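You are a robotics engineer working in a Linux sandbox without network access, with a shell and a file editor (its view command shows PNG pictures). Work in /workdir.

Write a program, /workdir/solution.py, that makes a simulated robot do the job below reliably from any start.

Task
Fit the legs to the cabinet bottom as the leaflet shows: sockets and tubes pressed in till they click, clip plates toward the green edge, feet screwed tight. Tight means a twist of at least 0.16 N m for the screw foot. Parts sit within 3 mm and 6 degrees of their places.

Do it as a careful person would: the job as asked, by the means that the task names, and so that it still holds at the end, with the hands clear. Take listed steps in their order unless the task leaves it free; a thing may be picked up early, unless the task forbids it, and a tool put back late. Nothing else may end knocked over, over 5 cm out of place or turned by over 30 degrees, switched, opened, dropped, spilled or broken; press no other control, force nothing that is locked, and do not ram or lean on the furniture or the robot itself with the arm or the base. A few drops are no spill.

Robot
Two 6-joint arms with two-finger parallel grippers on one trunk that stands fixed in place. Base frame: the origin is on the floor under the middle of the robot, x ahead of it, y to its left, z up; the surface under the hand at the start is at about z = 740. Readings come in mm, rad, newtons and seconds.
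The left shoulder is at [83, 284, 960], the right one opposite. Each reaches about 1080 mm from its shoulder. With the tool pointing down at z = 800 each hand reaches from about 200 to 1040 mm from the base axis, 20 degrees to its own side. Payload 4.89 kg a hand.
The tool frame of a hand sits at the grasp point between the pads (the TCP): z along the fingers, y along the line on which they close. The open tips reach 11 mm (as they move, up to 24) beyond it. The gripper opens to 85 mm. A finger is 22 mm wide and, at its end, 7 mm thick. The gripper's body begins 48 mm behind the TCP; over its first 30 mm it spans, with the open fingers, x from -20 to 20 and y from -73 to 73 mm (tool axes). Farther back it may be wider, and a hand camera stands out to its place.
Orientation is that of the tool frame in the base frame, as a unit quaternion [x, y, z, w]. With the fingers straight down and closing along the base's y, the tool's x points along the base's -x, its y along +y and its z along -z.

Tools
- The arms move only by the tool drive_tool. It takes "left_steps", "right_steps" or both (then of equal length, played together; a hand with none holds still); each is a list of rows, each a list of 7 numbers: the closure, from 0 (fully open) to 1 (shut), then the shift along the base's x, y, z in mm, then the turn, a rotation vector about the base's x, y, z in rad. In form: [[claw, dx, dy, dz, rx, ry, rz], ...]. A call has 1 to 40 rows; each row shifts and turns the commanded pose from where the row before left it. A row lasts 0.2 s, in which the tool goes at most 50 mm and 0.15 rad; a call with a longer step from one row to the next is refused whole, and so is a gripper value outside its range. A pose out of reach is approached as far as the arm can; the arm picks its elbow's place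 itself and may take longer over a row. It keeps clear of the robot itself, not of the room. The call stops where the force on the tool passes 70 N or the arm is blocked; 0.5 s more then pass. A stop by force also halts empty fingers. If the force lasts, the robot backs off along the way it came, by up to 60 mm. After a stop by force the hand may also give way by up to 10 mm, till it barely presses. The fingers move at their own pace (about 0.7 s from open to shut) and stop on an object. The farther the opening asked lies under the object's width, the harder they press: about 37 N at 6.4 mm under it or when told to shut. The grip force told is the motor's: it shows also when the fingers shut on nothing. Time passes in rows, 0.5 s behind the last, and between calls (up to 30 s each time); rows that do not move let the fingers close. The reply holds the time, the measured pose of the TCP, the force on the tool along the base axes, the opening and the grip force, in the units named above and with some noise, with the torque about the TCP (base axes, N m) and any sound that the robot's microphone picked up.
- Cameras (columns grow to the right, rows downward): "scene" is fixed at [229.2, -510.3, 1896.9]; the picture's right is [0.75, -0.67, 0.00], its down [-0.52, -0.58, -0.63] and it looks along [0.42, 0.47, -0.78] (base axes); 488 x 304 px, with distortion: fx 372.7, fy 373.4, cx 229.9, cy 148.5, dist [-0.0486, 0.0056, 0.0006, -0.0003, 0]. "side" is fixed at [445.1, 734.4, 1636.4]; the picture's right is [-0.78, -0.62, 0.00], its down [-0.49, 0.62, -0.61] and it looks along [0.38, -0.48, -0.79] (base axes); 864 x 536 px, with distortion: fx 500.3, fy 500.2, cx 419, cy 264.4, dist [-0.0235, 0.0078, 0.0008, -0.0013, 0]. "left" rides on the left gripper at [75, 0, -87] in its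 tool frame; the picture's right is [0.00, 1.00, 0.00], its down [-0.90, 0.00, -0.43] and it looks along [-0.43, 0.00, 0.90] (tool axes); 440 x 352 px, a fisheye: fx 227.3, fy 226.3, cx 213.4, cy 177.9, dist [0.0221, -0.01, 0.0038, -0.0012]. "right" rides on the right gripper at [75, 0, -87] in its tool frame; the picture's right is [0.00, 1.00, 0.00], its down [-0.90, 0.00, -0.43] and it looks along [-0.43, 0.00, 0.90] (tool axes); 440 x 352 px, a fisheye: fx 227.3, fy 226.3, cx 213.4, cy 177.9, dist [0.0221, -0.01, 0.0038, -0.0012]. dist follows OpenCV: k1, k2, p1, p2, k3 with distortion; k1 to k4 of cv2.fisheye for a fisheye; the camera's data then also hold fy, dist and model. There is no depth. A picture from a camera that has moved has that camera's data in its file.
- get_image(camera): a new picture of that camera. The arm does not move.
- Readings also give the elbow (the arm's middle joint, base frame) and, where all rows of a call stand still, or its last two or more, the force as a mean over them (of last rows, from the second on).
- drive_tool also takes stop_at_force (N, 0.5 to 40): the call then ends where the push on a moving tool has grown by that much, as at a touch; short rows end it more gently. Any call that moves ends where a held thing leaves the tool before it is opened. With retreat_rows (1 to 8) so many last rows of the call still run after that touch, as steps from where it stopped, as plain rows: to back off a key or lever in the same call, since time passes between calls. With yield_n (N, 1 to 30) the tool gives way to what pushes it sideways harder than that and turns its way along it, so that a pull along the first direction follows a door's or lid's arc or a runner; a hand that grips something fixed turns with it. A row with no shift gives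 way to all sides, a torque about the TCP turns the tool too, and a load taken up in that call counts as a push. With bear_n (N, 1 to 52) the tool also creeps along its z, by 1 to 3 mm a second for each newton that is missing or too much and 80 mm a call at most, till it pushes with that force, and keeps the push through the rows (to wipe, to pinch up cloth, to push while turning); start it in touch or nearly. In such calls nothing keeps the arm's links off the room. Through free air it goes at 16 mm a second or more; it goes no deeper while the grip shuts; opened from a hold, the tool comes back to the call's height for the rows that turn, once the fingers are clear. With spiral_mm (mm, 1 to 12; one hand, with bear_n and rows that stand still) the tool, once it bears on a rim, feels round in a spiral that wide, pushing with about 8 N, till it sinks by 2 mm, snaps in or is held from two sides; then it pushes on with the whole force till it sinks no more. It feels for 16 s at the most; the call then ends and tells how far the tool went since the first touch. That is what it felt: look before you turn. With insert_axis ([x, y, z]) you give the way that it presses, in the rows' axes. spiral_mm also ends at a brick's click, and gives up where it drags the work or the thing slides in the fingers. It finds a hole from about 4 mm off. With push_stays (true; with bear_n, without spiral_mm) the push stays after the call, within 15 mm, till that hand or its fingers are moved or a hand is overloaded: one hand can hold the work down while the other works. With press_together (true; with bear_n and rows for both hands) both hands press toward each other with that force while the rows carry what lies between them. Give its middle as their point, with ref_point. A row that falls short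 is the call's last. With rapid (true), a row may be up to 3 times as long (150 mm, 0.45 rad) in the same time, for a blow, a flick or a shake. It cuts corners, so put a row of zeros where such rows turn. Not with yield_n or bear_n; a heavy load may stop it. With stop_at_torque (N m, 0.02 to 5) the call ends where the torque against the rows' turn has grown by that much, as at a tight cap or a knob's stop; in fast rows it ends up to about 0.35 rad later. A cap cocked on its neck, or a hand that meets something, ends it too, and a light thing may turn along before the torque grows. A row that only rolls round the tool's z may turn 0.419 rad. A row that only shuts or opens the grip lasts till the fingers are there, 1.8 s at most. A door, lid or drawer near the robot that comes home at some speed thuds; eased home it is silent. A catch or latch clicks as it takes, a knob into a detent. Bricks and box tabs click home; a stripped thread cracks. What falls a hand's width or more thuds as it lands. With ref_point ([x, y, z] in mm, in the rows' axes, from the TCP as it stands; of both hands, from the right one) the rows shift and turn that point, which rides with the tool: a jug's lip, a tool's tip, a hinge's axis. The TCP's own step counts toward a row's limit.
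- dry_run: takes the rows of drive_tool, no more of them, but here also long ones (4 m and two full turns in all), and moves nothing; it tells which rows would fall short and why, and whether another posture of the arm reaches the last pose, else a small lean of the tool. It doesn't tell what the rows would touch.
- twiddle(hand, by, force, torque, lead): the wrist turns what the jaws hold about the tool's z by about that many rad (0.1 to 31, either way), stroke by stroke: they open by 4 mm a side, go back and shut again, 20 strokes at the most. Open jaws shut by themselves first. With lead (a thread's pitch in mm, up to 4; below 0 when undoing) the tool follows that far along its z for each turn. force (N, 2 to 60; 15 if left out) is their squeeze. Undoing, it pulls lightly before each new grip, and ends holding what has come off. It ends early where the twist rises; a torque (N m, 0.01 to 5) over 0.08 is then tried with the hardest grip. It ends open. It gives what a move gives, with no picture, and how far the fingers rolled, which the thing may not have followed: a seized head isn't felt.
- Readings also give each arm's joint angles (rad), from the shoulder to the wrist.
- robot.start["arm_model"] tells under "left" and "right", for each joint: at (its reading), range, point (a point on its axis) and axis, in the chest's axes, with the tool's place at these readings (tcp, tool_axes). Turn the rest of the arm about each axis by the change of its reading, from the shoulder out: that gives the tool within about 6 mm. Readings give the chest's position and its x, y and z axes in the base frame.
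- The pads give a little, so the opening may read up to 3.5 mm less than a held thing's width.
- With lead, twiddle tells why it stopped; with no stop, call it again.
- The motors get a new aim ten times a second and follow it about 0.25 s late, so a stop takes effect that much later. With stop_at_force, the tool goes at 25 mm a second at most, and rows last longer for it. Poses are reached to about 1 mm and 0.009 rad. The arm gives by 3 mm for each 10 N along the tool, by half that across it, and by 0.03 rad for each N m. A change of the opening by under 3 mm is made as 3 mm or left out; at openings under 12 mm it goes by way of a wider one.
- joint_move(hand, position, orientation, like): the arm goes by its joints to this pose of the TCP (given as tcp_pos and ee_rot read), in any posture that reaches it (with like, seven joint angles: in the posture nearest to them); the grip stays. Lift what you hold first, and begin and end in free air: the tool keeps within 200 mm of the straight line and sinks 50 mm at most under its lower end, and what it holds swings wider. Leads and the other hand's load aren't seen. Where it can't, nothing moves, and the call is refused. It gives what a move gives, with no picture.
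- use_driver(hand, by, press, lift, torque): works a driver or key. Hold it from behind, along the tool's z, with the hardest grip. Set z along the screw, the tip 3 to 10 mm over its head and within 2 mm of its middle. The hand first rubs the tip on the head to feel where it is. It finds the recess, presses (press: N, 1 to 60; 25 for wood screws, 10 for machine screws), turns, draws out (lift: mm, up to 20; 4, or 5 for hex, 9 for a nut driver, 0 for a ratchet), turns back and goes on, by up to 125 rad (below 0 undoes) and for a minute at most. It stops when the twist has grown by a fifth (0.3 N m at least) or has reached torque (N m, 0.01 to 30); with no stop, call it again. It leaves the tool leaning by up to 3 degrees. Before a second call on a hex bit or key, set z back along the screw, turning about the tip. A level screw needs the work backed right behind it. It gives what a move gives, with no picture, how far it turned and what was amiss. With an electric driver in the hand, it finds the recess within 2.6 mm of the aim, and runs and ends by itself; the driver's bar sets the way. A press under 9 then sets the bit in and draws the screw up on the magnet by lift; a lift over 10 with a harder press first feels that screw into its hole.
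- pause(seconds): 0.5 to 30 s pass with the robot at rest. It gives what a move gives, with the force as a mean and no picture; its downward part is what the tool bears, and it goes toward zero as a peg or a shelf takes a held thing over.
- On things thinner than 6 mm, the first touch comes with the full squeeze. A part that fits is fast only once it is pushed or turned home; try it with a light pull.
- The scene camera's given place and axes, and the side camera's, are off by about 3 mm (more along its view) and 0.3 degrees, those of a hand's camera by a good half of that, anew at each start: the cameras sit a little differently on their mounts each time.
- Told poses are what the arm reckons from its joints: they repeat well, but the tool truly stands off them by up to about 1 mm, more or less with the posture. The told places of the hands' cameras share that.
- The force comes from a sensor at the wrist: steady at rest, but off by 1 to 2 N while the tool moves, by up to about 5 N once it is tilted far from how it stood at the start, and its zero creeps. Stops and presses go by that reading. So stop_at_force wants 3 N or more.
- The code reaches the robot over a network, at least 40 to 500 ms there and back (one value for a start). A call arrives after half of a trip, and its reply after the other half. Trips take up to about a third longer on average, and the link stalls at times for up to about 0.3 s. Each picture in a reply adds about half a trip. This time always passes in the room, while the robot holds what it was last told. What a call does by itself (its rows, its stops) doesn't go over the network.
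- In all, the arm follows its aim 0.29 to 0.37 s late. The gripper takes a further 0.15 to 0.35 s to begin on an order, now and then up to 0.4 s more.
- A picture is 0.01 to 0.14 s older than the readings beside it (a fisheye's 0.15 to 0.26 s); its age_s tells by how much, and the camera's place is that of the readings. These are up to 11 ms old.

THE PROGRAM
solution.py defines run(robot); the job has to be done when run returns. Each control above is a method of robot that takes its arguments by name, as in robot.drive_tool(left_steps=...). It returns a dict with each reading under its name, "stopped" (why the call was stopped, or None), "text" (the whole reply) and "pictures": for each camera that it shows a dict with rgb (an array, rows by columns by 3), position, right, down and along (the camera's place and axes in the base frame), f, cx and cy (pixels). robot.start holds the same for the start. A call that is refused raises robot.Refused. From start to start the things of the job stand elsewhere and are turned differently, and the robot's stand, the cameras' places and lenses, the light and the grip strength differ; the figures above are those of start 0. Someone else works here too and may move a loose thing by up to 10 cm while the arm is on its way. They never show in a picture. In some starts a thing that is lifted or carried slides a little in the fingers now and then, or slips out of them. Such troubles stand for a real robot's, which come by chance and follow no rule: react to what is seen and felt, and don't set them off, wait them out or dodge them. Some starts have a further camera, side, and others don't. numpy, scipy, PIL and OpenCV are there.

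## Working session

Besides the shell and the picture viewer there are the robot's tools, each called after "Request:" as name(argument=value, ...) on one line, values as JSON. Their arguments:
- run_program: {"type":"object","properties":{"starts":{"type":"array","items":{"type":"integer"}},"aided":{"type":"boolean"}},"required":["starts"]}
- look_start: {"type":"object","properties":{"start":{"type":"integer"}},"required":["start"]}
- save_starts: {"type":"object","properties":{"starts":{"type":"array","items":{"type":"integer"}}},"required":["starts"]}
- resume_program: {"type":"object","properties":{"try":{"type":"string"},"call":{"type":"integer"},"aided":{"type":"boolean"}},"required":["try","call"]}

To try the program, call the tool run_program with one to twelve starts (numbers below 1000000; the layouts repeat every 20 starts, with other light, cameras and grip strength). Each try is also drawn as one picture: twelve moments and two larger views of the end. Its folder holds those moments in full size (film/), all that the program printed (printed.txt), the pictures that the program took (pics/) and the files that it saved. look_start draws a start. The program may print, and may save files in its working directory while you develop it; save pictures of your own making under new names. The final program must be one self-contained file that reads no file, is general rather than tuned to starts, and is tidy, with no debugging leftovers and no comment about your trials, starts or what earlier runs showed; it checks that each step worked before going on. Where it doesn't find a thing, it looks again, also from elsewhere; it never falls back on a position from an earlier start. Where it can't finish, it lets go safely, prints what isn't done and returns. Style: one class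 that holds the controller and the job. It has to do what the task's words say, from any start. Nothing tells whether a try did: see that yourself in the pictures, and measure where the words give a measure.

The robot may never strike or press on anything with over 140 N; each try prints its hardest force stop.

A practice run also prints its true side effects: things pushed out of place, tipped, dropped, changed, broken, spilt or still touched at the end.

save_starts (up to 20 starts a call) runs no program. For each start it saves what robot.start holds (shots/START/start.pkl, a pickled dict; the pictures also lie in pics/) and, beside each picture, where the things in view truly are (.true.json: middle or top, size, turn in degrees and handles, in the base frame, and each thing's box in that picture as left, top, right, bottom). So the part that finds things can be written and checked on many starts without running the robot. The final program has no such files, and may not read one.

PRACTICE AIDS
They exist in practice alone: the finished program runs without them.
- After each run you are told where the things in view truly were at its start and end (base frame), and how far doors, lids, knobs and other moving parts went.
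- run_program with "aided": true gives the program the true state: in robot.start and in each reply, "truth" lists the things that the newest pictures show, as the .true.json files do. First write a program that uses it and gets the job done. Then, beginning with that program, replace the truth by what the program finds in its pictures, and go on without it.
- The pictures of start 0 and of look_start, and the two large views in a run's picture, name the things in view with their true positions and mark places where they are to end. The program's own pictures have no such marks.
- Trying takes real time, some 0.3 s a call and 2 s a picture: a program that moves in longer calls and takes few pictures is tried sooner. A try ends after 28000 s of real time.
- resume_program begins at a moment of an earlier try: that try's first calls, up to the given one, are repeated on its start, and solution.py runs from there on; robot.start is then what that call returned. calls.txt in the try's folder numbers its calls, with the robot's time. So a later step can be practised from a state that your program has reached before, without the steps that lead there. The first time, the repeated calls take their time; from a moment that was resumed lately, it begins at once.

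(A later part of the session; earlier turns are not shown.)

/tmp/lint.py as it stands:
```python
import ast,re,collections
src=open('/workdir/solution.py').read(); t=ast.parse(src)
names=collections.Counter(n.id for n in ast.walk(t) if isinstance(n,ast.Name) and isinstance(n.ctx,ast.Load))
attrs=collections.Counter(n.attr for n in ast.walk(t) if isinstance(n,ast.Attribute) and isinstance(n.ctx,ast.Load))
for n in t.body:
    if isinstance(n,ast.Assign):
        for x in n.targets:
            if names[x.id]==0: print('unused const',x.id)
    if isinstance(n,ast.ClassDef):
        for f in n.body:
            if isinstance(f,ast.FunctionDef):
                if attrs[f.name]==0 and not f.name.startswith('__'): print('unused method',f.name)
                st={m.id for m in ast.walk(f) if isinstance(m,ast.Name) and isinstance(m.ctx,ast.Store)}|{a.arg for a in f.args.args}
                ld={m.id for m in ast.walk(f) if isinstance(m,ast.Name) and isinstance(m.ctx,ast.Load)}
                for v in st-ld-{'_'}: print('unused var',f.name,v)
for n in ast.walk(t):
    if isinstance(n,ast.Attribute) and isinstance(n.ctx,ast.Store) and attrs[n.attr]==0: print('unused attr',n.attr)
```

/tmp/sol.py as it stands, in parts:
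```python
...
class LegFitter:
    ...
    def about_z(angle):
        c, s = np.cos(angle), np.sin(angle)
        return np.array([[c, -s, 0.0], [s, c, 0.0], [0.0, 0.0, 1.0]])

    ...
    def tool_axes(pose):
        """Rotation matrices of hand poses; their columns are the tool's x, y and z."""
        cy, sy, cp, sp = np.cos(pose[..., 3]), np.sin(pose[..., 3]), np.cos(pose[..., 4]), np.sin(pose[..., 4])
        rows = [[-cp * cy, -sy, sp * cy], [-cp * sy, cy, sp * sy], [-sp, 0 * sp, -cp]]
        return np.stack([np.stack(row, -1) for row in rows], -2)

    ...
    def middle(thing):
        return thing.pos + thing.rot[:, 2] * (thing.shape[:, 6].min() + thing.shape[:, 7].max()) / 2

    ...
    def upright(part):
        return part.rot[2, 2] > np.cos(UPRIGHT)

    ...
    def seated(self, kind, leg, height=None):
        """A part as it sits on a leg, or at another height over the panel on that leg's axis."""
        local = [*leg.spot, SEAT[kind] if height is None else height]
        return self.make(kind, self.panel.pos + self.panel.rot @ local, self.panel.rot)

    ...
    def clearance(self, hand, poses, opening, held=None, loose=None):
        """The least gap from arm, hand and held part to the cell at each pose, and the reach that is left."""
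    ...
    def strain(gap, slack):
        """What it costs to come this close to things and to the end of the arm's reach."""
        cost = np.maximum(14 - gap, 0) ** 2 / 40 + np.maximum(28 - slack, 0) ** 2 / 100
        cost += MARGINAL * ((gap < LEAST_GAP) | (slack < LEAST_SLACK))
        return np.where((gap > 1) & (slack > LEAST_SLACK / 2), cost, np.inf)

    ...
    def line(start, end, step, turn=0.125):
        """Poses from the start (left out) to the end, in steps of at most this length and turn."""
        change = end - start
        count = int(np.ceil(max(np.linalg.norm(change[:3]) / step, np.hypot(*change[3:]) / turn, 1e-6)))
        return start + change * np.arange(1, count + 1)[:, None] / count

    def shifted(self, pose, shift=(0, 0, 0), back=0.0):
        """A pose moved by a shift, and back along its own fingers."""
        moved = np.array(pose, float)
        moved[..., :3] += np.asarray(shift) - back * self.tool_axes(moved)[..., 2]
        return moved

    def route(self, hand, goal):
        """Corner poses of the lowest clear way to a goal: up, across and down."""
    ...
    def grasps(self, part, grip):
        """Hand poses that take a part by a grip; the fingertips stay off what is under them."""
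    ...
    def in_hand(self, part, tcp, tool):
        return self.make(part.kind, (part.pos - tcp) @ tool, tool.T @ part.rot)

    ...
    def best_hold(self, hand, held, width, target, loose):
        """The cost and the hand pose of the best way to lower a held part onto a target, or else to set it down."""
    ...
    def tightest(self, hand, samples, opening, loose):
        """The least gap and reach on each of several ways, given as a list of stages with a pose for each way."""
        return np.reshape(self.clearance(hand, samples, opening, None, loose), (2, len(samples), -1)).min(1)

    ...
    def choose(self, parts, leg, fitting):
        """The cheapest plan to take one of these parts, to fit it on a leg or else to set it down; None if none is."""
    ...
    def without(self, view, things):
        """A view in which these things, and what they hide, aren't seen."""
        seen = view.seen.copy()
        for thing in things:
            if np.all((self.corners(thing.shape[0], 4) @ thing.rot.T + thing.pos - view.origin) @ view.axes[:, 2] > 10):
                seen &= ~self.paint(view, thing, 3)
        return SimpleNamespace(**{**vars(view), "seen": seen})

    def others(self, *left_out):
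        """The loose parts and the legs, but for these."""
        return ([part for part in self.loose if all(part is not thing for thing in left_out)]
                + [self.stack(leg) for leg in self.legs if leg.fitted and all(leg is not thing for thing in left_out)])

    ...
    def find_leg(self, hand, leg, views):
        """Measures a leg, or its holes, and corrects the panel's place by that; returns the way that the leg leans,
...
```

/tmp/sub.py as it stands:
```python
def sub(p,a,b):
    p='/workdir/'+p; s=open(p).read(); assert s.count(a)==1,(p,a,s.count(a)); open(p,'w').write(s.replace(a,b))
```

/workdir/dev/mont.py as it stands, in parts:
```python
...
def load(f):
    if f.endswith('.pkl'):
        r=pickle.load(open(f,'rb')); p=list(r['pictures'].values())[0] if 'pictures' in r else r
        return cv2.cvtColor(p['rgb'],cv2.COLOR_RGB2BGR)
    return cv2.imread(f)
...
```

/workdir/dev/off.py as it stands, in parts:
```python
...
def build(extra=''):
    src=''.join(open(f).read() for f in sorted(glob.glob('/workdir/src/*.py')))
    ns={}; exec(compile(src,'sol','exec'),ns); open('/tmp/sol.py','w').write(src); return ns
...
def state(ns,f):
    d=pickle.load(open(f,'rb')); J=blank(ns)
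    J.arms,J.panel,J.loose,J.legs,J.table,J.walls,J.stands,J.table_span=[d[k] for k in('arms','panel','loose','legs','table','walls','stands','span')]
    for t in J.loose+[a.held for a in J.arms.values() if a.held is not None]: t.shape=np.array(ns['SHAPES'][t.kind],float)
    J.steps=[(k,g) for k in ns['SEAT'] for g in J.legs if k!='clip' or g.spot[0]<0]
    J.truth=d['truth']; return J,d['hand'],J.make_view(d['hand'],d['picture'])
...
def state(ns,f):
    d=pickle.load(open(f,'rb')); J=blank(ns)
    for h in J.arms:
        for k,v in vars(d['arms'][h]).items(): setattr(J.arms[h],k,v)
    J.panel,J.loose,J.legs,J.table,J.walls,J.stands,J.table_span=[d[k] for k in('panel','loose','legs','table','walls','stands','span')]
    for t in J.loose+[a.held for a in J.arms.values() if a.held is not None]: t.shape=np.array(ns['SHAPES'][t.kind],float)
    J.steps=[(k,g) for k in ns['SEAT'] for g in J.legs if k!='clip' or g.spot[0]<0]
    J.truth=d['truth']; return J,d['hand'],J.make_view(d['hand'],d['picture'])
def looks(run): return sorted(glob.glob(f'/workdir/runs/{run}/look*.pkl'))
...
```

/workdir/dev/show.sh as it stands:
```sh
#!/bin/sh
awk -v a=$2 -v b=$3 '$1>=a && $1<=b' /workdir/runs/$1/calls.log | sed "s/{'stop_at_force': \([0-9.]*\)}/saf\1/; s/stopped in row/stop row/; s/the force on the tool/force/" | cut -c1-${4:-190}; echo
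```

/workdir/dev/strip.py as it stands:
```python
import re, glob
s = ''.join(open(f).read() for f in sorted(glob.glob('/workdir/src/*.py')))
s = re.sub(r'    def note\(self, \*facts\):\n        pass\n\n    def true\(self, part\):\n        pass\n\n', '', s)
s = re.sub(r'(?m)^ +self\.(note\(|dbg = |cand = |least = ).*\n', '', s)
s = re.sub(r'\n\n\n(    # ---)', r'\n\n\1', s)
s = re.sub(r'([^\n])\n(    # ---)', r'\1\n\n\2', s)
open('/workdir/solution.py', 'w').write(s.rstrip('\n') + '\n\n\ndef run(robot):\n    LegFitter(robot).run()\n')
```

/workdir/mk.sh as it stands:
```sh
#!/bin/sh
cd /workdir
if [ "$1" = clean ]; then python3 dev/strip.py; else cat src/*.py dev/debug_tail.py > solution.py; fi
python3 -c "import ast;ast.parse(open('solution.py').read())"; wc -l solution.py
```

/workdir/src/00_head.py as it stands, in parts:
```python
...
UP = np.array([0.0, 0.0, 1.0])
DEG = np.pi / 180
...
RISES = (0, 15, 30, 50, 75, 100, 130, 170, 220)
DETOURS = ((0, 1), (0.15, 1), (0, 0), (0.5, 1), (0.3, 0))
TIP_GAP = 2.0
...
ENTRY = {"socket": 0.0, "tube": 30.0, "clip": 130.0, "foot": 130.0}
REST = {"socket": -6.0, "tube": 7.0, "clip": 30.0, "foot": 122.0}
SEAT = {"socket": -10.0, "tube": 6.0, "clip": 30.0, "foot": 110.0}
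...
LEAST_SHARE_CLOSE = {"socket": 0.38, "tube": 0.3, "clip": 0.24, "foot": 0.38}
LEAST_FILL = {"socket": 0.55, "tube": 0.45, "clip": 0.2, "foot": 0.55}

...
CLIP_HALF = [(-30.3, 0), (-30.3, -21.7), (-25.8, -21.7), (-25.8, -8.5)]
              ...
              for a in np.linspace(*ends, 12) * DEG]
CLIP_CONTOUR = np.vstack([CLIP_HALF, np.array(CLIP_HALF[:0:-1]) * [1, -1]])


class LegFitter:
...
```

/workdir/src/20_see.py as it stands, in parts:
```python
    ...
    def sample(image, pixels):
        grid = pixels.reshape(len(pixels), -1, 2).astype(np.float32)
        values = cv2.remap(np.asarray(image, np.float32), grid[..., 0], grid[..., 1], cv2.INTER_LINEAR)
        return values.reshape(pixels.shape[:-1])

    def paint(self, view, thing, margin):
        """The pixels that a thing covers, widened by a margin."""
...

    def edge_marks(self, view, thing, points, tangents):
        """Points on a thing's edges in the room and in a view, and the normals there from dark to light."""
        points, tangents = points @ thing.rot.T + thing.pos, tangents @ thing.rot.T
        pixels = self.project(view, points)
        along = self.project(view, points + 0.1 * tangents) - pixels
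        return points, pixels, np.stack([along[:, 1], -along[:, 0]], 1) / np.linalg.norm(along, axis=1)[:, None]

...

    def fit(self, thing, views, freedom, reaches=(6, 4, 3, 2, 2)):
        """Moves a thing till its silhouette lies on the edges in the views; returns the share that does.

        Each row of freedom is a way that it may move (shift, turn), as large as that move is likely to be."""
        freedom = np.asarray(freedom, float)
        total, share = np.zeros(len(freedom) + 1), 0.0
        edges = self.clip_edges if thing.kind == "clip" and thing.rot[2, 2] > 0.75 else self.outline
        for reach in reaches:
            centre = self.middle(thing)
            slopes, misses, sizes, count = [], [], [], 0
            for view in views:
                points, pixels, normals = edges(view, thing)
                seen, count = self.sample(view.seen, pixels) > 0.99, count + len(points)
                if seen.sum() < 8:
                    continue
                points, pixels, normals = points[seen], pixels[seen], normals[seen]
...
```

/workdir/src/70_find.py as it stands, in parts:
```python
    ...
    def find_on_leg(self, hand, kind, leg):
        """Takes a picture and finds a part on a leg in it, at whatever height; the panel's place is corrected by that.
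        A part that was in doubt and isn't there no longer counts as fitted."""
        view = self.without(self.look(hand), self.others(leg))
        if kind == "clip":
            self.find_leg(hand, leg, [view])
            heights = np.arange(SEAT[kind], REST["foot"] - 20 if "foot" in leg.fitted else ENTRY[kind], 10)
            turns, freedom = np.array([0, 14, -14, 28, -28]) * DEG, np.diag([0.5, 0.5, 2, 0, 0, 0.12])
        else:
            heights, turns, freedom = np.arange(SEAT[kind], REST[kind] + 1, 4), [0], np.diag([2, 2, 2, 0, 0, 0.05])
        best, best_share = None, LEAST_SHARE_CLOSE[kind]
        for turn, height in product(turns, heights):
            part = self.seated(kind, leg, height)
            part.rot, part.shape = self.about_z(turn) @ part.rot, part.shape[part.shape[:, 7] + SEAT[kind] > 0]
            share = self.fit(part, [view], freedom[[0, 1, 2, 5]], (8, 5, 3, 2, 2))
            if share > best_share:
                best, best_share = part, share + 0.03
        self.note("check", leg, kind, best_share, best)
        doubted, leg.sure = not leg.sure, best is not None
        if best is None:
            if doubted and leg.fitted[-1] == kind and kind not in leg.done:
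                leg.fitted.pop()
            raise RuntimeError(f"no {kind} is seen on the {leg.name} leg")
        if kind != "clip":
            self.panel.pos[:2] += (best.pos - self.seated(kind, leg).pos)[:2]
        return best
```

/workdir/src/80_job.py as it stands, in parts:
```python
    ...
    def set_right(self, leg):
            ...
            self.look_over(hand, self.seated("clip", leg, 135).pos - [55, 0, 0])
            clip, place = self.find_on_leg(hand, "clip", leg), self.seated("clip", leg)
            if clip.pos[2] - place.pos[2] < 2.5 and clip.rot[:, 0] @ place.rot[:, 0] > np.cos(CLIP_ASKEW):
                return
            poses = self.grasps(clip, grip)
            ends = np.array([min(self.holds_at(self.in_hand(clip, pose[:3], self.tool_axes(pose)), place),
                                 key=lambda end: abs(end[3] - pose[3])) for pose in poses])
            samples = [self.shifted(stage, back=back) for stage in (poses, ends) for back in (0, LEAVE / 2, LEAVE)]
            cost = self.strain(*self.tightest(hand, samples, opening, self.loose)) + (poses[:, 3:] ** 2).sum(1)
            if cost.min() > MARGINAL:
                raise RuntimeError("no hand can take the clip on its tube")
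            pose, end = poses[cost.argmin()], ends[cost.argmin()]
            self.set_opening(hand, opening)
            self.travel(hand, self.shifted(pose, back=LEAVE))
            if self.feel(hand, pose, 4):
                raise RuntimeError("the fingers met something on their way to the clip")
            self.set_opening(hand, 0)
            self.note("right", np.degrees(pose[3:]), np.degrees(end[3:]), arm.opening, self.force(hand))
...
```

View /tmp/a.png

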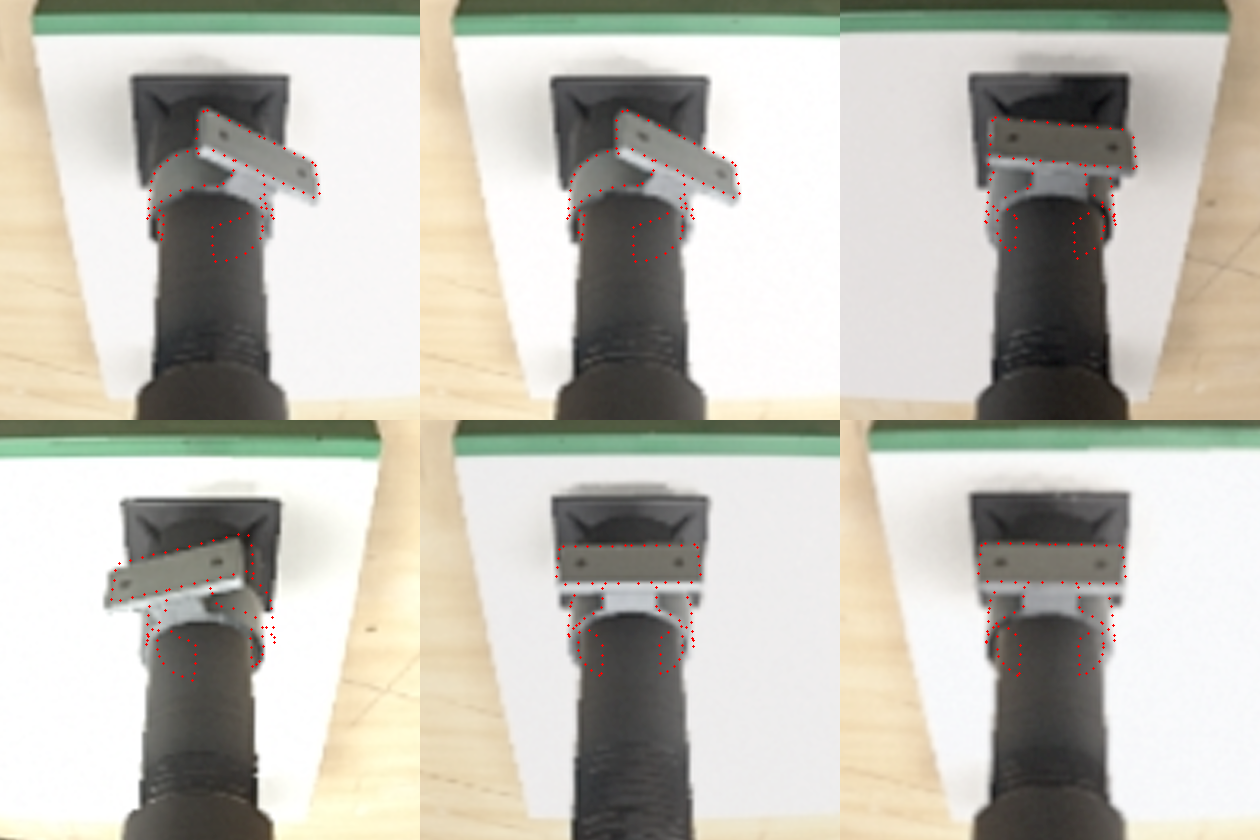

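```bash
cd /workdir && cat > /tmp/p3.py <<'E'
exec(open('/tmp/sub.py').read())
sub('src/20_see.py', """    def edge_marks(self, view, thing, points, tangents):
""", """    def plate_edges(self, view, clip):
        \"\"\"Like outline, for the face of a fitted clip's plate: darker than its top and the panel, lighter than a leg.\"\"\"
        sides = np.roll(PLATE_FACE, -1, 0) - PLATE_FACE
        counts = (np.linalg.norm(sides, axis=1) / 2).astype(int)
        points = np.vstack([corner + side * (np.arange(1, count) / count)[:, None]
                            for corner, side, count in zip(PLATE_FACE, sides, counts)])
        under_top = points[:, 2] < PLATE_FACE[:, 2].max()
        points, pixels, normals = self.edge_marks(view, clip, points, np.repeat(sides / counts[:, None], counts - 1, 0))
        on_leg = under_top & (self.sample(view.backdrop, pixels + 2 * normals) > 0.5)
        return points, pixels, np.where(on_leg[:, None], -normals, normals)

    def edge_marks(self, view, thing, points, tangents):
""")
sub('src/20_see.py', """        edges = self.clip_edges if thing.kind == "clip" and thing.rot[2, 2] > 0.75 else self.outline
""", """        flat_clip = thing.kind == "clip" and thing.rot[2, 2] > 0.75
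        edges = edges or (self.clip_edges if flat_clip else self.outline)
""")
sub('src/20_see.py', "def fit(self, thing, views, freedom, reaches=(6, 4, 3, 2, 2)):", "def fit(self, thing, views, freedom, reaches=(6, 4, 3, 2, 2), edges=None):")
sub('src/00_head.py', """CLIP_CONTOUR = np.vstack([CLIP_HALF, np.array(CLIP_HALF[:0:-1]) * [1, -1]])
""", """CLIP_CONTOUR = np.vstack([CLIP_HALF, np.array(CLIP_HALF[:0:-1]) * [1, -1]])
PLATE_FACE = np.array([(-30.3, -21.7, 0.4), (-30.3, 21.7, 0.4), (-30.3, 21.7, 17.4), (-30.3, -21.7, 17.4)])
""")
E
python3 /tmp/p3.py; cat > /tmp/h6.py <<'E'
import sys; sys.path.insert(0,'/workdir/dev')
from off import *
import os
from itertools import product
ns=build(); UP=ns['UP']; DEG=ns['DEG']; ims=[]; R=[]
if len(sys.argv)>2: ns['PLATE_FACE'][:]=ns['PLATE_FACE'][::-1].copy()
for d in sorted(glob.glob('/workdir/runs/02[2346]_*'))[int(sys.argv[1])::2]:
  for l in open(d+'/calls.log'):
    if 'CHECK clip' not in l: continue
    n=int(l.split()[0])
    if n>720 and d[-2:] in ('65','74') and '026' in d: continue
    J,hand,v=state(ns,f'{d}/look{n:04d}.pkl'); leg=min([g for g in J.legs if g.spot[0]<0],key=lambda g:np.linalg.norm(J.seated('clip',g).pos-v.tcp))
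    Q=[q for q in J.truth if 'clip' in q['name'] and np.linalg.norm((q['centre']-J.seated('clip',leg).pos)[:2])<12]
    v=J.without(v,J.others(leg)); J.find_leg(hand,leg,[v])
    v.backdrop=J.paint(v,J.seated('socket',leg),0)|J.paint(v,J.seated('tube',leg),0)
    res=[]
    for turn,h in product(np.arange(-70,71,14)*DEG,np.arange(30,102 if 'foot' in leg.fitted else 130,10)):
        p=J.seated('clip',leg,h); p.rot=J.about_z(turn)@p.rot
        s=J.fit(p,[v],np.diag([.5,.5,2,0,0,.12])[[0,1,2,5]],(8,5,3,2,2),J.plate_edges)
        res.append((s,p.pos[2]-J.panel.pos[2]-30,np.degrees(np.arctan2(p.rot[1,0],p.rot[0,0]))))
    res.sort(reverse=True); b=res[0]; o=next(r for r in res if abs(r[1]-b[1])>3 or abs(r[2]-b[2])>5)
    R.append((os.path.basename(d),n,*np.round(b,2),(round((Q[0]['yaw']+180)%180-90,1),round(Q[0]['centre'][2]-797)) if Q else None,np.round(o,2).tolist()))
pickle.dump(R,open(f'/tmp/h6_{sys.argv[1]}.pkl','wb'))
E
cat > /tmp/h7.py <<'E'
import pickle,numpy as np
R=pickle.load(open('/tmp/h6_0.pkl','rb'))+pickle.load(open('/tmp/h6_1.pkl','rb'))
P=[r for r in R if r[5]]; N=[r for r in R if not r[5]]
print(len(P),'share',np.percentile([r[2] for r in P],[0,5,50,100]),'second',np.percentile([r[6][0] for r in P],[50,95,100]))
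print('yaw err',np.percentile([r[4]-r[5][0] for r in P],[0,5,50,95,100]).round(1),'z',np.percentile([r[3]-r[5][1] for r in P],[0,5,50,95,100]))
for r in sorted(P,key=lambda r:r[2])[:5]+[r for r in P if abs(r[5][0])>10]+N: print(*r)
E
export OMP_NUM_THREADS=1; (timeout 560 python3 /tmp/h6.py 0 &) ; timeout 560 python3 /tmp/h6.py 1; sleep 20; python3 /tmp/h7.py
```

```text
139 share [0.72 0.75 0.8  0.93] second [0.43 0.46 0.57]
yaw err [-1.5 -1.  -0.   1.   1.8] z [-1.13  -0.711 -0.01   0.535  1.25 ]
023_start37 574 0.72 -0.22 -0.44 (0.0, 0) [0.4, 17.32, -1.08]
026_start71 560 0.72 0.38 -1.2 (-1.0, 0) [0.39, 17.76, -1.17]
024_start66 760 0.73 0.06 1.47 (1.0, 0) [0.43, 17.54, 0.89]
024_start66 453 0.74 0.29 1.21 (1.0, 0) [0.43, 17.61, 1.81]
026_start76 421 0.74 0.45 0.23 (0.0, 0) [0.41, 16.74, -0.11]
023_start28 538 0.85 -0.69 -13.22 (-15.0, 0) [0.37, 16.63, -12.79]
023_start30 614 0.81 0.3 -10.45 (-11.0, 0) [0.42, 17.68, -9.38]
023_start30 838 0.81 0.3 11.38 (11.0, 0) [0.4, 17.63, 9.97]
023_start36 509 0.81 0.32 -12.06 (-13.0, 0) [0.41, 17.69, -11.77]
026_start74 715 0.88 0.26 17.33 (18.0, 0) [0.33, 17.51, 16.73]
026_start65 585 0.83 -0.55 -31.3 (-33.0, 0) [0.27, 16.77, -30.96]
026_start65 614 0.75 -0.68 -31.21 (-33.0, 0) [0.28, 16.74, -31.03]
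026_start65 643 0.81 -0.65 -31.82 (-33.0, 0) [0.27, 16.7, -31.15]
026_start65 672 0.76 -0.6 -32.04 (-33.0, 0) [0.27, 16.71, -31.26]
026_start65 701 0.77 -0.68 -31.47 (-33.0, 0) [0.28, 16.67, -31.03]
024_start62 223 0.42 94.89 -36.95 None [0.39, 95.12, -31.87]
024_start62 303 0.28 90.22 -84.76 None [0.25, 10.08, 0.19]
024_start66 367 0.34 85.68 -16.34 None [0.25, 89.86, -16.3]
024_start68 316 0.29 90.0 -15.06 None [0.29, 91.19, 14.18]
026_start72 266 0.4 92.44 -16.41 None [0.29, 81.88, 14.82]
024_start65 222 0.27 80.11 14.29 None [0.24, 9.54, 1.21]
024_start67 885 0.77 0.03 -0.13 None [0.42, 16.16, -0.28]
024_start69 337 0.4 95.77 15.05 None [0.39, 81.83, 15.1]
024_start69 346 0.43 77.66 15.33 None [0.4, 89.14, 15.25]
024_start69 375 0.44 94.51 15.66 None [0.41, 80.46, 15.11]
026_start65 223 0.35 50.2 -89.57 None [0.31, 91.95, -15.16]
```

```bash
cd /workdir && cat > /tmp/p4.py <<'E'
exec(open('/tmp/sub.py').read())
sub('src/70_find.py', """            self.find_leg(hand, leg, [view])
            heights = np.arange(SEAT[kind], REST["foot"] - 20 if "foot" in leg.fitted else ENTRY[kind], 10)
            turns, freedom = np.array([0, 14, -14, 28, -28]) * DEG, np.diag([0.5, 0.5, 2, 0, 0, 0.12])
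        else:
            heights, turns, freedom = np.arange(SEAT[kind], REST[kind] + 1, 4), [0], np.diag([2, 2, 2, 0, 0, 0.05])
        best, best_share = None, LEAST_SHARE_CLOSE[kind]
""", """            self.find_leg(hand, leg, [view])
            view.backdrop = self.paint(view, self.seated("socket", leg), 0)
            view.backdrop |= self.paint(view, self.seated("tube", leg), 0)
            heights = np.arange(SEAT[kind], REST["foot"] - 20 if "foot" in leg.fitted else ENTRY[kind], 10)
            turns, freedom = np.arange(-70, 71, 14) * DEG, np.diag([0.5, 0.5, 2, 0, 0, 0.12])
            best, best_share, edges = None, LEAST_SHARE_PLATE, self.plate_edges
        else:
            heights, turns, freedom = np.arange(SEAT[kind], REST[kind] + 1, 4), [0], np.diag([2, 2, 2, 0, 0, 0.05])
            best, best_share, edges = None, LEAST_SHARE_CLOSE[kind], self.outline
""")
sub('src/70_find.py', "(8, 5, 3, 2, 2))\n            if share > best_share:", "(8, 5, 3, 2, 2), edges)\n            if share > best_share:")
sub('src/00_head.py', """LEAST_FILL =""", """LEAST_SHARE_PLATE = 0.56
LEAST_FILL =""")
sub('src/80_job.py', """            cost = self.strain(*self.tightest(hand, samples, opening, self.loose)) + (poses[:, 3:] ** 2).sum(1)
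""", """            fitted, leg.fitted = leg.fitted, [kind for kind in leg.fitted if kind != "clip"]
            cost = self.strain(*self.tightest(hand, samples, opening, self.loose)) + (poses[:, 3:] ** 2).sum(1)
            leg.fitted = fitted
""")
E
python3 /tmp/p4.py; ./mk.sh; for s in 71 74 75; do grep "SURVEY" runs/026_start$s/calls.log | sed -n '2,6p' | grep -o "^[0-9]*\|('t'[^)]*)" | tr '\n' ' '; echo; done
cat > /tmp/h8.py <<'E'
import sys; sys.path.insert(0,'/workdir/dev')
from off import *
ns=build(); UP=ns['UP']; DEG=ns['DEG']
for run,n in (('026_start74',275),('026_start75',229),('024_start64',400)):
    f=next(f for f in looks(run) if int(f[-8:-4])>n); J,hand,v=state(ns,f)
    for p in J.loose:
        if p.kind=='tube' and not J.upright(p):
            print(run,J.middle(p).round(),p.rot[:,2].round(2),[(s.pos.round(),s.shape[0].round()) for s in J.stands])
            others=[q for q in J.loose if q is not p]
            for g in ns['GRIPS']['tube']:
                poses=J.grasps(p,g)
                if not len(poses): print('  none'); continue
                gap,sl=J.tightest('right',[J.shifted(poses,back=b) for b in (0,35,70)],g.width+13,others)
                k=np.argsort(-np.minimum(gap,sl))[:3]
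                print('  ',g.anchor[2],[(np.degrees(poses[i,3:]).round().tolist(),round(gap[i],1),round(sl[i])) for i in k])
E
OMP_NUM_THREADS=1 python3 /tmp/h8.py
```

```text
1736 solution.py
169 ('t', 902, 620, 0.82) ('t', 920, -114, 0.78) ('t', 997, -257, 0.7) ('t', 951, 493, 0.64, 'FALLEN') 206 ('t', 902, 620, 0.78) ('t', 920, -114, 0.73) ('t', 997, -257, 0.66) ('t', 687, 133, 0.71, 'FALLEN') 243 ('t', 902, 620, 0.77) ('t', 714, 101, 0.75) ('t', 920, -114, 0.72) ('t', 997, -257, 0.67) 350 ('t', 1269, -249, 0.34, 'FALLEN') 376 
73 ('t', 995, -73, 0.81) ('t', 937, -257, 0.78) ('t', 923, 526, 0.78) ('t', 846, 465, 0.7) 251 ('t', 937, -257, 0.81) ('t', 942, -46, 0.58, 'FALLEN') 297 ('t', 941, -46, 0.49, 'FALLEN') 323 ('t', 941, -47, 0.55, 'FALLEN') 351 ('t', 944, -45, 0.53, 'FALLEN') 
225 ('t', 984, -158, 0.73, 'FALLEN') 251 ('t', 985, -158, 0.71, 'FALLEN') 279 ('t', 985, -158, 0.71, 'FALLEN') 307 ('t', 1082, -83, 0.68, 'FALLEN') 333 ('t', 985, -158, 0.71, 'FALLEN') 
026_start74 [943.  16. 757.] [ 0.01  1.   -0.02] [(array([997., 210., 741.]), array([100.,  19.,   0., 106., 217.,   0., -20., 310.]))]
   100 [([89.0, -55.0], np.float64(-9.6), -1), ([-91.0, -55.0], np.float64(-9.7), -1), ([89.0, 50.0], np.float64(-9.7), -1)]
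   65 [([-91.0, -45.0], np.float64(-10.1), -1), ([89.0, 45.0], np.float64(-10.1), -1), ([89.0, 40.0], np.float64(-10.5), 3)]
   30 [([-91.0, -35.0], np.float64(-10.5), 8), ([89.0, 35.0], np.float64(-10.5), 8), ([89.0, 30.0], np.float64(-10.5), 3)]
026_start75 [1032. -120.  757.] [ 0.78  0.62 -0.03] [(array([1018.,  257.,  741.]), array([100.,  20.,   0., 106., 218.,   0., -20., 310.]))]
   100 [([-142.0, -35.0], np.float64(-6.1), -6), ([38.0, 35.0], np.float64(-6.1), -6), ([38.0, 40.0], np.float64(-12.4), 5)]
   65 [([-142.0, -25.0], np.float64(-2.4), -2), ([38.0, 25.0], np.float64(-2.4), -2), ([38.0, 30.0], np.float64(-9.5), 13)]
   30 [([-142.0, -15.0], np.float64(2.9), -4), ([38.0, 15.0], np.float64(2.9), -4), ([38.0, 20.0], np.float64(-5.2), 14)]
024_start64 [1104. -177.  756.] [ 0.87 -0.49 -0.01] [(array([1035.,  270.,  740.]), array([100., -10.,   0., 106., 217.,   0., -20., 310.]))]
   100 [([-29.0, 50.0], np.float64(12.5), -67), ([-29.0, 55.0], np.float64(-58.4), -67), ([151.0, -55.0], np.float64(11.8), -67)]
   65 [([-29.0, 50.0], np.float64(12.5), -44), ([151.0, -55.0], np.float64(-4.5), -44), ([-29.0, 45.0], np.float64(14.6), -46)]
   30 [([-29.0, 50.0], np.float64(-1.2), -21), ([151.0, -55.0], np.float64(-20.0), -22), ([-29.0, 45.0], np.float64(14.6), -23)]
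```

```bash
cd /workdir && dev/show.sh 026_start73 531 541 170; cat > /tmp/h9.py <<'E'
import sys; sys.path.insert(0,'/workdir/dev')
from off import *
ns=build(); UP=ns['UP']; DEG=ns['DEG']
J,hand,v=state(ns,'/workdir/runs/026_start73/look0532.pkl'); p=[q for q in J.loose if not J.upright(q)][0]
leg=J.legs[2]; J.tried=[]; plan=J.choose([p],leg,False); print(plan.hand,plan.grip,plan.pose[:3].round(),np.degrees(plan.pose[3:]))
arm=J.arms[plan.hand]; arm.held=J.in_hand(p,plan.pose[:3],J.tool_axes(plan.pose)); J.loose=[q for q in J.loose if q is not p]; arm.opening=40; arm.pose=J.shifted(plan.pose,25*UP)
c,pose=J.best_hold(plan.hand,arm.held,40,None,J.loose); print(c,pose[:3].round(),np.degrees(pose[3:]))
print(J.clearance(plan.hand,[arm.pose,J.shifted(pose,25*UP)],40,arm.held)); print(J.route(plan.hand,J.shifted(pose,25*UP)))
a,b=arm.pose.copy(),J.shifted(pose,25*UP); a[2]=b[2]=950
g,s=J.clearance(plan.hand,J.line(a,b,30),40,arm.held); print(g.round(),s.round())
E
OMP_NUM_THREADS=1 python3 /tmp/h9.py
```

```text
531 1676.9 r 4  [852.4, -265.5, 833.1] [65.7, 35.1, 0.2] F [-0.9, -1.2, 2.1] T 0.01 w 66.3 0.0 
532 PICK foot right w 40 [ 66. -35.] share 0.45 moved [-0.4 -0.1 -1. ] err [0.4 0.6 1.5] yaw -0.0 tilt 74.0/75
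533 1679.5 r 4  [848.4, -273.0, 820.2] [66.2, 35.0, 0.2] F [-0.5, -1.2, 1.9] T -0.03 w 66.3 0.1 
534 1683.8 r 16 saf4.0 [835.4, -302.1, 774.6] [66.2, 35.0, 0.2] F [-0.9, -0.9, 2.2] T 0.02 w 66.3 0.2 
535 1686.1 r 3  [835.5, -302.0, 774.9] [66.1, 34.8, 0.0] F [-1.0, -1.3, 1.9] T -0.01 w 40.1 41.7 
536 1688.1 r 4  [835.6, -302.1, 799.5] [66.1, 34.8, 0.0] F [-0.9, -1.3, 1.2] T -0.02 w 40.1 41.0 
536 SETBACK the right hand has no clear way
537 1690.5 l 2  [432.4, 613.5, 1058.9] [-0.1, -0.3, 0.1] F [-0.4, 0.0, -0.6] T 0.05 w 85.1 0.1 
538 1692.1 r 2  [835.6, -302.1, 799.5] [66.1, 34.8, 0.0] F [-1.0, -1.4, 1.1] T -0.01 w 40.1 41.1 
538 SETBACK the right hand has no clear way
539 1695.8 r 18 saf4.0 [835.5, -301.9, 773.9] [66.1, 34.8, 0.0] F [-1.1, -1.7, 2.0] T 0.02 w 40.1 41.4 ['stop row 9 (right hand): force changed by as much as ']
540 1697.9 r 3  [835.5, -301.9, 773.9] [66.1, 34.8, 0.0] F [-0.9, -1.6, 1.6] T 0.0 w 58.3 0.0 
541 1699.9 r 5  [847.2, -275.7, 815.0] [66.1, 34.8, 0.0] F [-0.8, -1.6, 1.8] T -0.04 w 58.3 0.1 

right Grip(anchor=(0, 0, 12), line=(0, 1, 0), width=40, bite=8, room=99, step=10) [ 836. -302.  777.] [ 65.51995043 -35.        ]
17.81462072306142 [702.  95. 787.] [180. -65.]
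(array([ 7.41947326, 34.52558649]), array([ 48.93960667, 201.52288657]))
None
[ 20.  35.  50.  65.  79.  92. 105. 117. 128. 138. 148. 156.  35. 171.
 171. 172. 172.] [ 32.  45.  59.  73.  -1.  -1.  -1.  -1.  -1.  -1.  -1.  -1.  -1.  -1.
  -1. 212. 216.]
```

```bash
cd /workdir && cat >> /tmp/h9.py <<'E'
start=arm.pose; goal=J.shifted(pose,25*UP); home=np.r_[arm.base[0]+560,arm.base[1]*.2]
for pull,lean in ((0,0),(.3,0),(.6,0),(1,0)):
  for rise in (30,100,170):
    ends=[np.r_[q[:2],max(start[2],goal[2])+rise,q[3:]] for q in (start,goal)]
    inner=[np.r_[q[:2]+pull*(home-q[:2]),q[2:4],lean*q[4]] for q in ends]
    C=[ends[0],*inner,ends[1],goal]
    print(pull,rise,[tuple(np.min(J.clearance('right',J.line(a,b,12),40,arm.held),1).round().tolist()) for a,b in zip([start]+C,C) if np.abs(a-b).max()>0])
E
OMP_NUM_THREADS=1 python3 /tmp/h9.py | tail -12
```

```text
0 30 [(7.0, 44.0), (-51.0, 62.0), (-41.0, 94.0), (37.0, 117.0), (35.0, 202.0)]
0 100 [(6.0, 30.0), (-51.0, 47.0), (-41.0, 79.0), (116.0, 102.0), (35.0, 202.0)]
0 170 [(6.0, 11.0), (-51.0, 27.0), (-41.0, 57.0), (136.0, 81.0), (35.0, 202.0)]
0.3 30 [(7.0, 44.0), (-5.0, 61.0), (-20.0, 146.0), (12.0, 164.0), (35.0, 202.0)]
0.3 100 [(6.0, 30.0), (-1.0, 46.0), (-15.0, 130.0), (25.0, 149.0), (35.0, 202.0)]
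0.3 170 [(6.0, 11.0), (2.0, 26.0), (8.0, 107.0), (130.0, 126.0), (35.0, 202.0)]
0.6 30 [(7.0, 44.0), (7.0, 55.0), (-4.0, 198.0), (1.0, 207.0), (35.0, 202.0)]
0.6 100 [(6.0, 30.0), (5.0, 41.0), (3.0, 180.0), (2.0, 195.0), (35.0, 202.0)]
0.6 170 [(6.0, 11.0), (5.0, 21.0), (42.0, 155.0), (123.0, 171.0), (35.0, 202.0)]
1 30 [(7.0, 44.0), (8.0, 53.0), (34.0, 264.0), (-5.0, 207.0), (35.0, 202.0)]
1 100 [(6.0, 30.0), (7.0, 39.0), (61.0, 244.0), (1.0, 215.0), (35.0, 202.0)]
1 170 [(6.0, 11.0), (7.0, 19.0), (93.0, 217.0), (100.0, 214.0), (35.0, 202.0)]
```

```bash
cd /workdir && python3 - <<'E'
exec(open('/tmp/sub.py').read())
sub('src/00_head.py',"DETOURS = ((0, 1), (0.15, 1), (0, 0), (0.5, 1), (0.3, 0))","DETOURS = ((0, 1), (0.15, 1), (0, 0), (0.5, 1), (0.3, 0), (0.6, 0), (1, 0))")
sub('src/20_see.py','for the face of a fitted clip\'s plate: darker than its top and the panel, lighter than a leg.','for the face of a fitted clip\'s plate: darker than its top or the panel, not than a leg.')
E
OMP_NUM_THREADS=1 python3 /tmp/h9.py | sed -n 4p | cut -c1-80; echo "{}" > dev/opt.txt; ./mk.sh; awk 'length>120 {print FILENAME": "FNR": "length}' src/*.py; echo /workdir/runs/026_start65/look0585.pkl > dev/resume.txt
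```

```text
[array([ 706.47253766, -171.1803106 , 1032.07017307,    1.14353886,
1736 solution.py
```

Request:
resume_program(try="026_start65", call=585, aided=true)

```text
start 65: the program ran to its end; ended at 1702 s after 20 calls; force stops 0; side effects: none; picture: runs/030_start65/film.png
truly, at the start (base frame, mm): kickboard clip middle [869.0, 590.0, 749.0], turned -118.0 degrees; kickboard clip middle [826.0, -198.0, 749.0], turned -87.0 degrees; peg socket middle [777.0, 508.0, 760.0], turned -91.0 degrees; leg tube middle [937.0, 495.0, 802.0], turned -113.0 degrees; screw foot middle [630.0, 506.0, 760.0], turned -105.0 degrees; peg socket middle [777.0, -131.0, 760.0], turned -93.0 degrees; leg tube middle [974.0, -122.0, 802.0], turned -96.0 degrees; screw foot middle [621.0, -166.0, 760.0], turned -95.0 degrees; peg socket middle [778.0, 623.0, 760.0], turned -95.0 degrees; leg tube middle [1009.0, 598.0, 802.0], turned -115.0 degrees; screw foot middle [666.0, 603.0, 760.0], turned -90.0 degrees; peg socket middle [823.0, -289.0, 760.0], turned -108.0 degrees; leg tube middle [924.0, -192.0, 802.0], turned -74.0 degrees; screw foot middle [643.0, -251.0, 760.0], turned -118.0 degrees; cabinet bottom panel middle [794.0, 175.0, 749.0], turned -90.0 degrees
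truly, at the end (base frame, mm): kickboard clip middle [706.0, -13.0, 797.0], turned 89.0 degrees; kickboard clip middle [706.0, 367.0, 797.0], turned -89.0 degrees; peg socket middle [876.0, 367.0, 768.0], turned -90.0 degrees; leg tube middle [876.0, 367.0, 826.0], turned -113.0 degrees; screw foot middle [876.0, 367.0, 888.0], turned -91.0 degrees; peg socket middle [877.0, -13.0, 768.0], turned -90.0 degrees; leg tube middle [713.0, -13.0, 826.0], turned -76.0 degrees; screw foot middle [877.0, -13.0, 888.0], turned -56.0 degrees; peg socket middle [712.0, 367.0, 768.0], turned -90.0 degrees; leg tube middle [712.0, 367.0, 826.0], turned -114.0 degrees; screw foot middle [712.0, 367.0, 888.0], turned -79.0 degrees; peg socket middle [713.0, -13.0, 768.0], turned 0.0 degrees; leg tube middle [877.0, -13.0, 826.0], turned -4.0 degrees; screw foot middle [713.0, -13.0, 888.0], turned -46.0 degrees
All legs are fitted.
calls 20 sim 1702.2 real 40
```

```bash
cd /workdir && ./mk.sh clean && python3 /tmp/lint.py; awk 'length>120 {print FILENAME": "FNR": "length}' solution.py; grep -c "open(" solution.py; cp solution.py dev/clean_v1.py; tail -22 solution.py
```

```text
1625 solution.py
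0
                self.attempt(self.free_hand, hand)
            if self.surveyed:
                self.attempt(self.survey, SURVEY_SHIFTS[number % len(SURVEY_SHIFTS)])
        return False

    def run(self):
        if self.persist(self.first_look) and self.persist(self.survey):
            given_up = []
            for kind, leg in self.steps:
                if leg.name not in given_up and not self.persist(self.fit_part, kind, leg):
                    given_up.append(leg.name)
            for leg in self.legs:
                if "clip" in leg.done and not self.persist(self.set_right, leg):
                    leg.done.remove("clip")
            for hand in HANDS:
                self.attempt(self.park, hand)
        undone = [f"{leg.name} {kind}" for kind, leg in self.steps if kind not in leg.done]
        print("Not done: " + ", ".join(undone) if undone else "All legs are fitted.")


def run(robot):
    LegFitter(robot).run()
```

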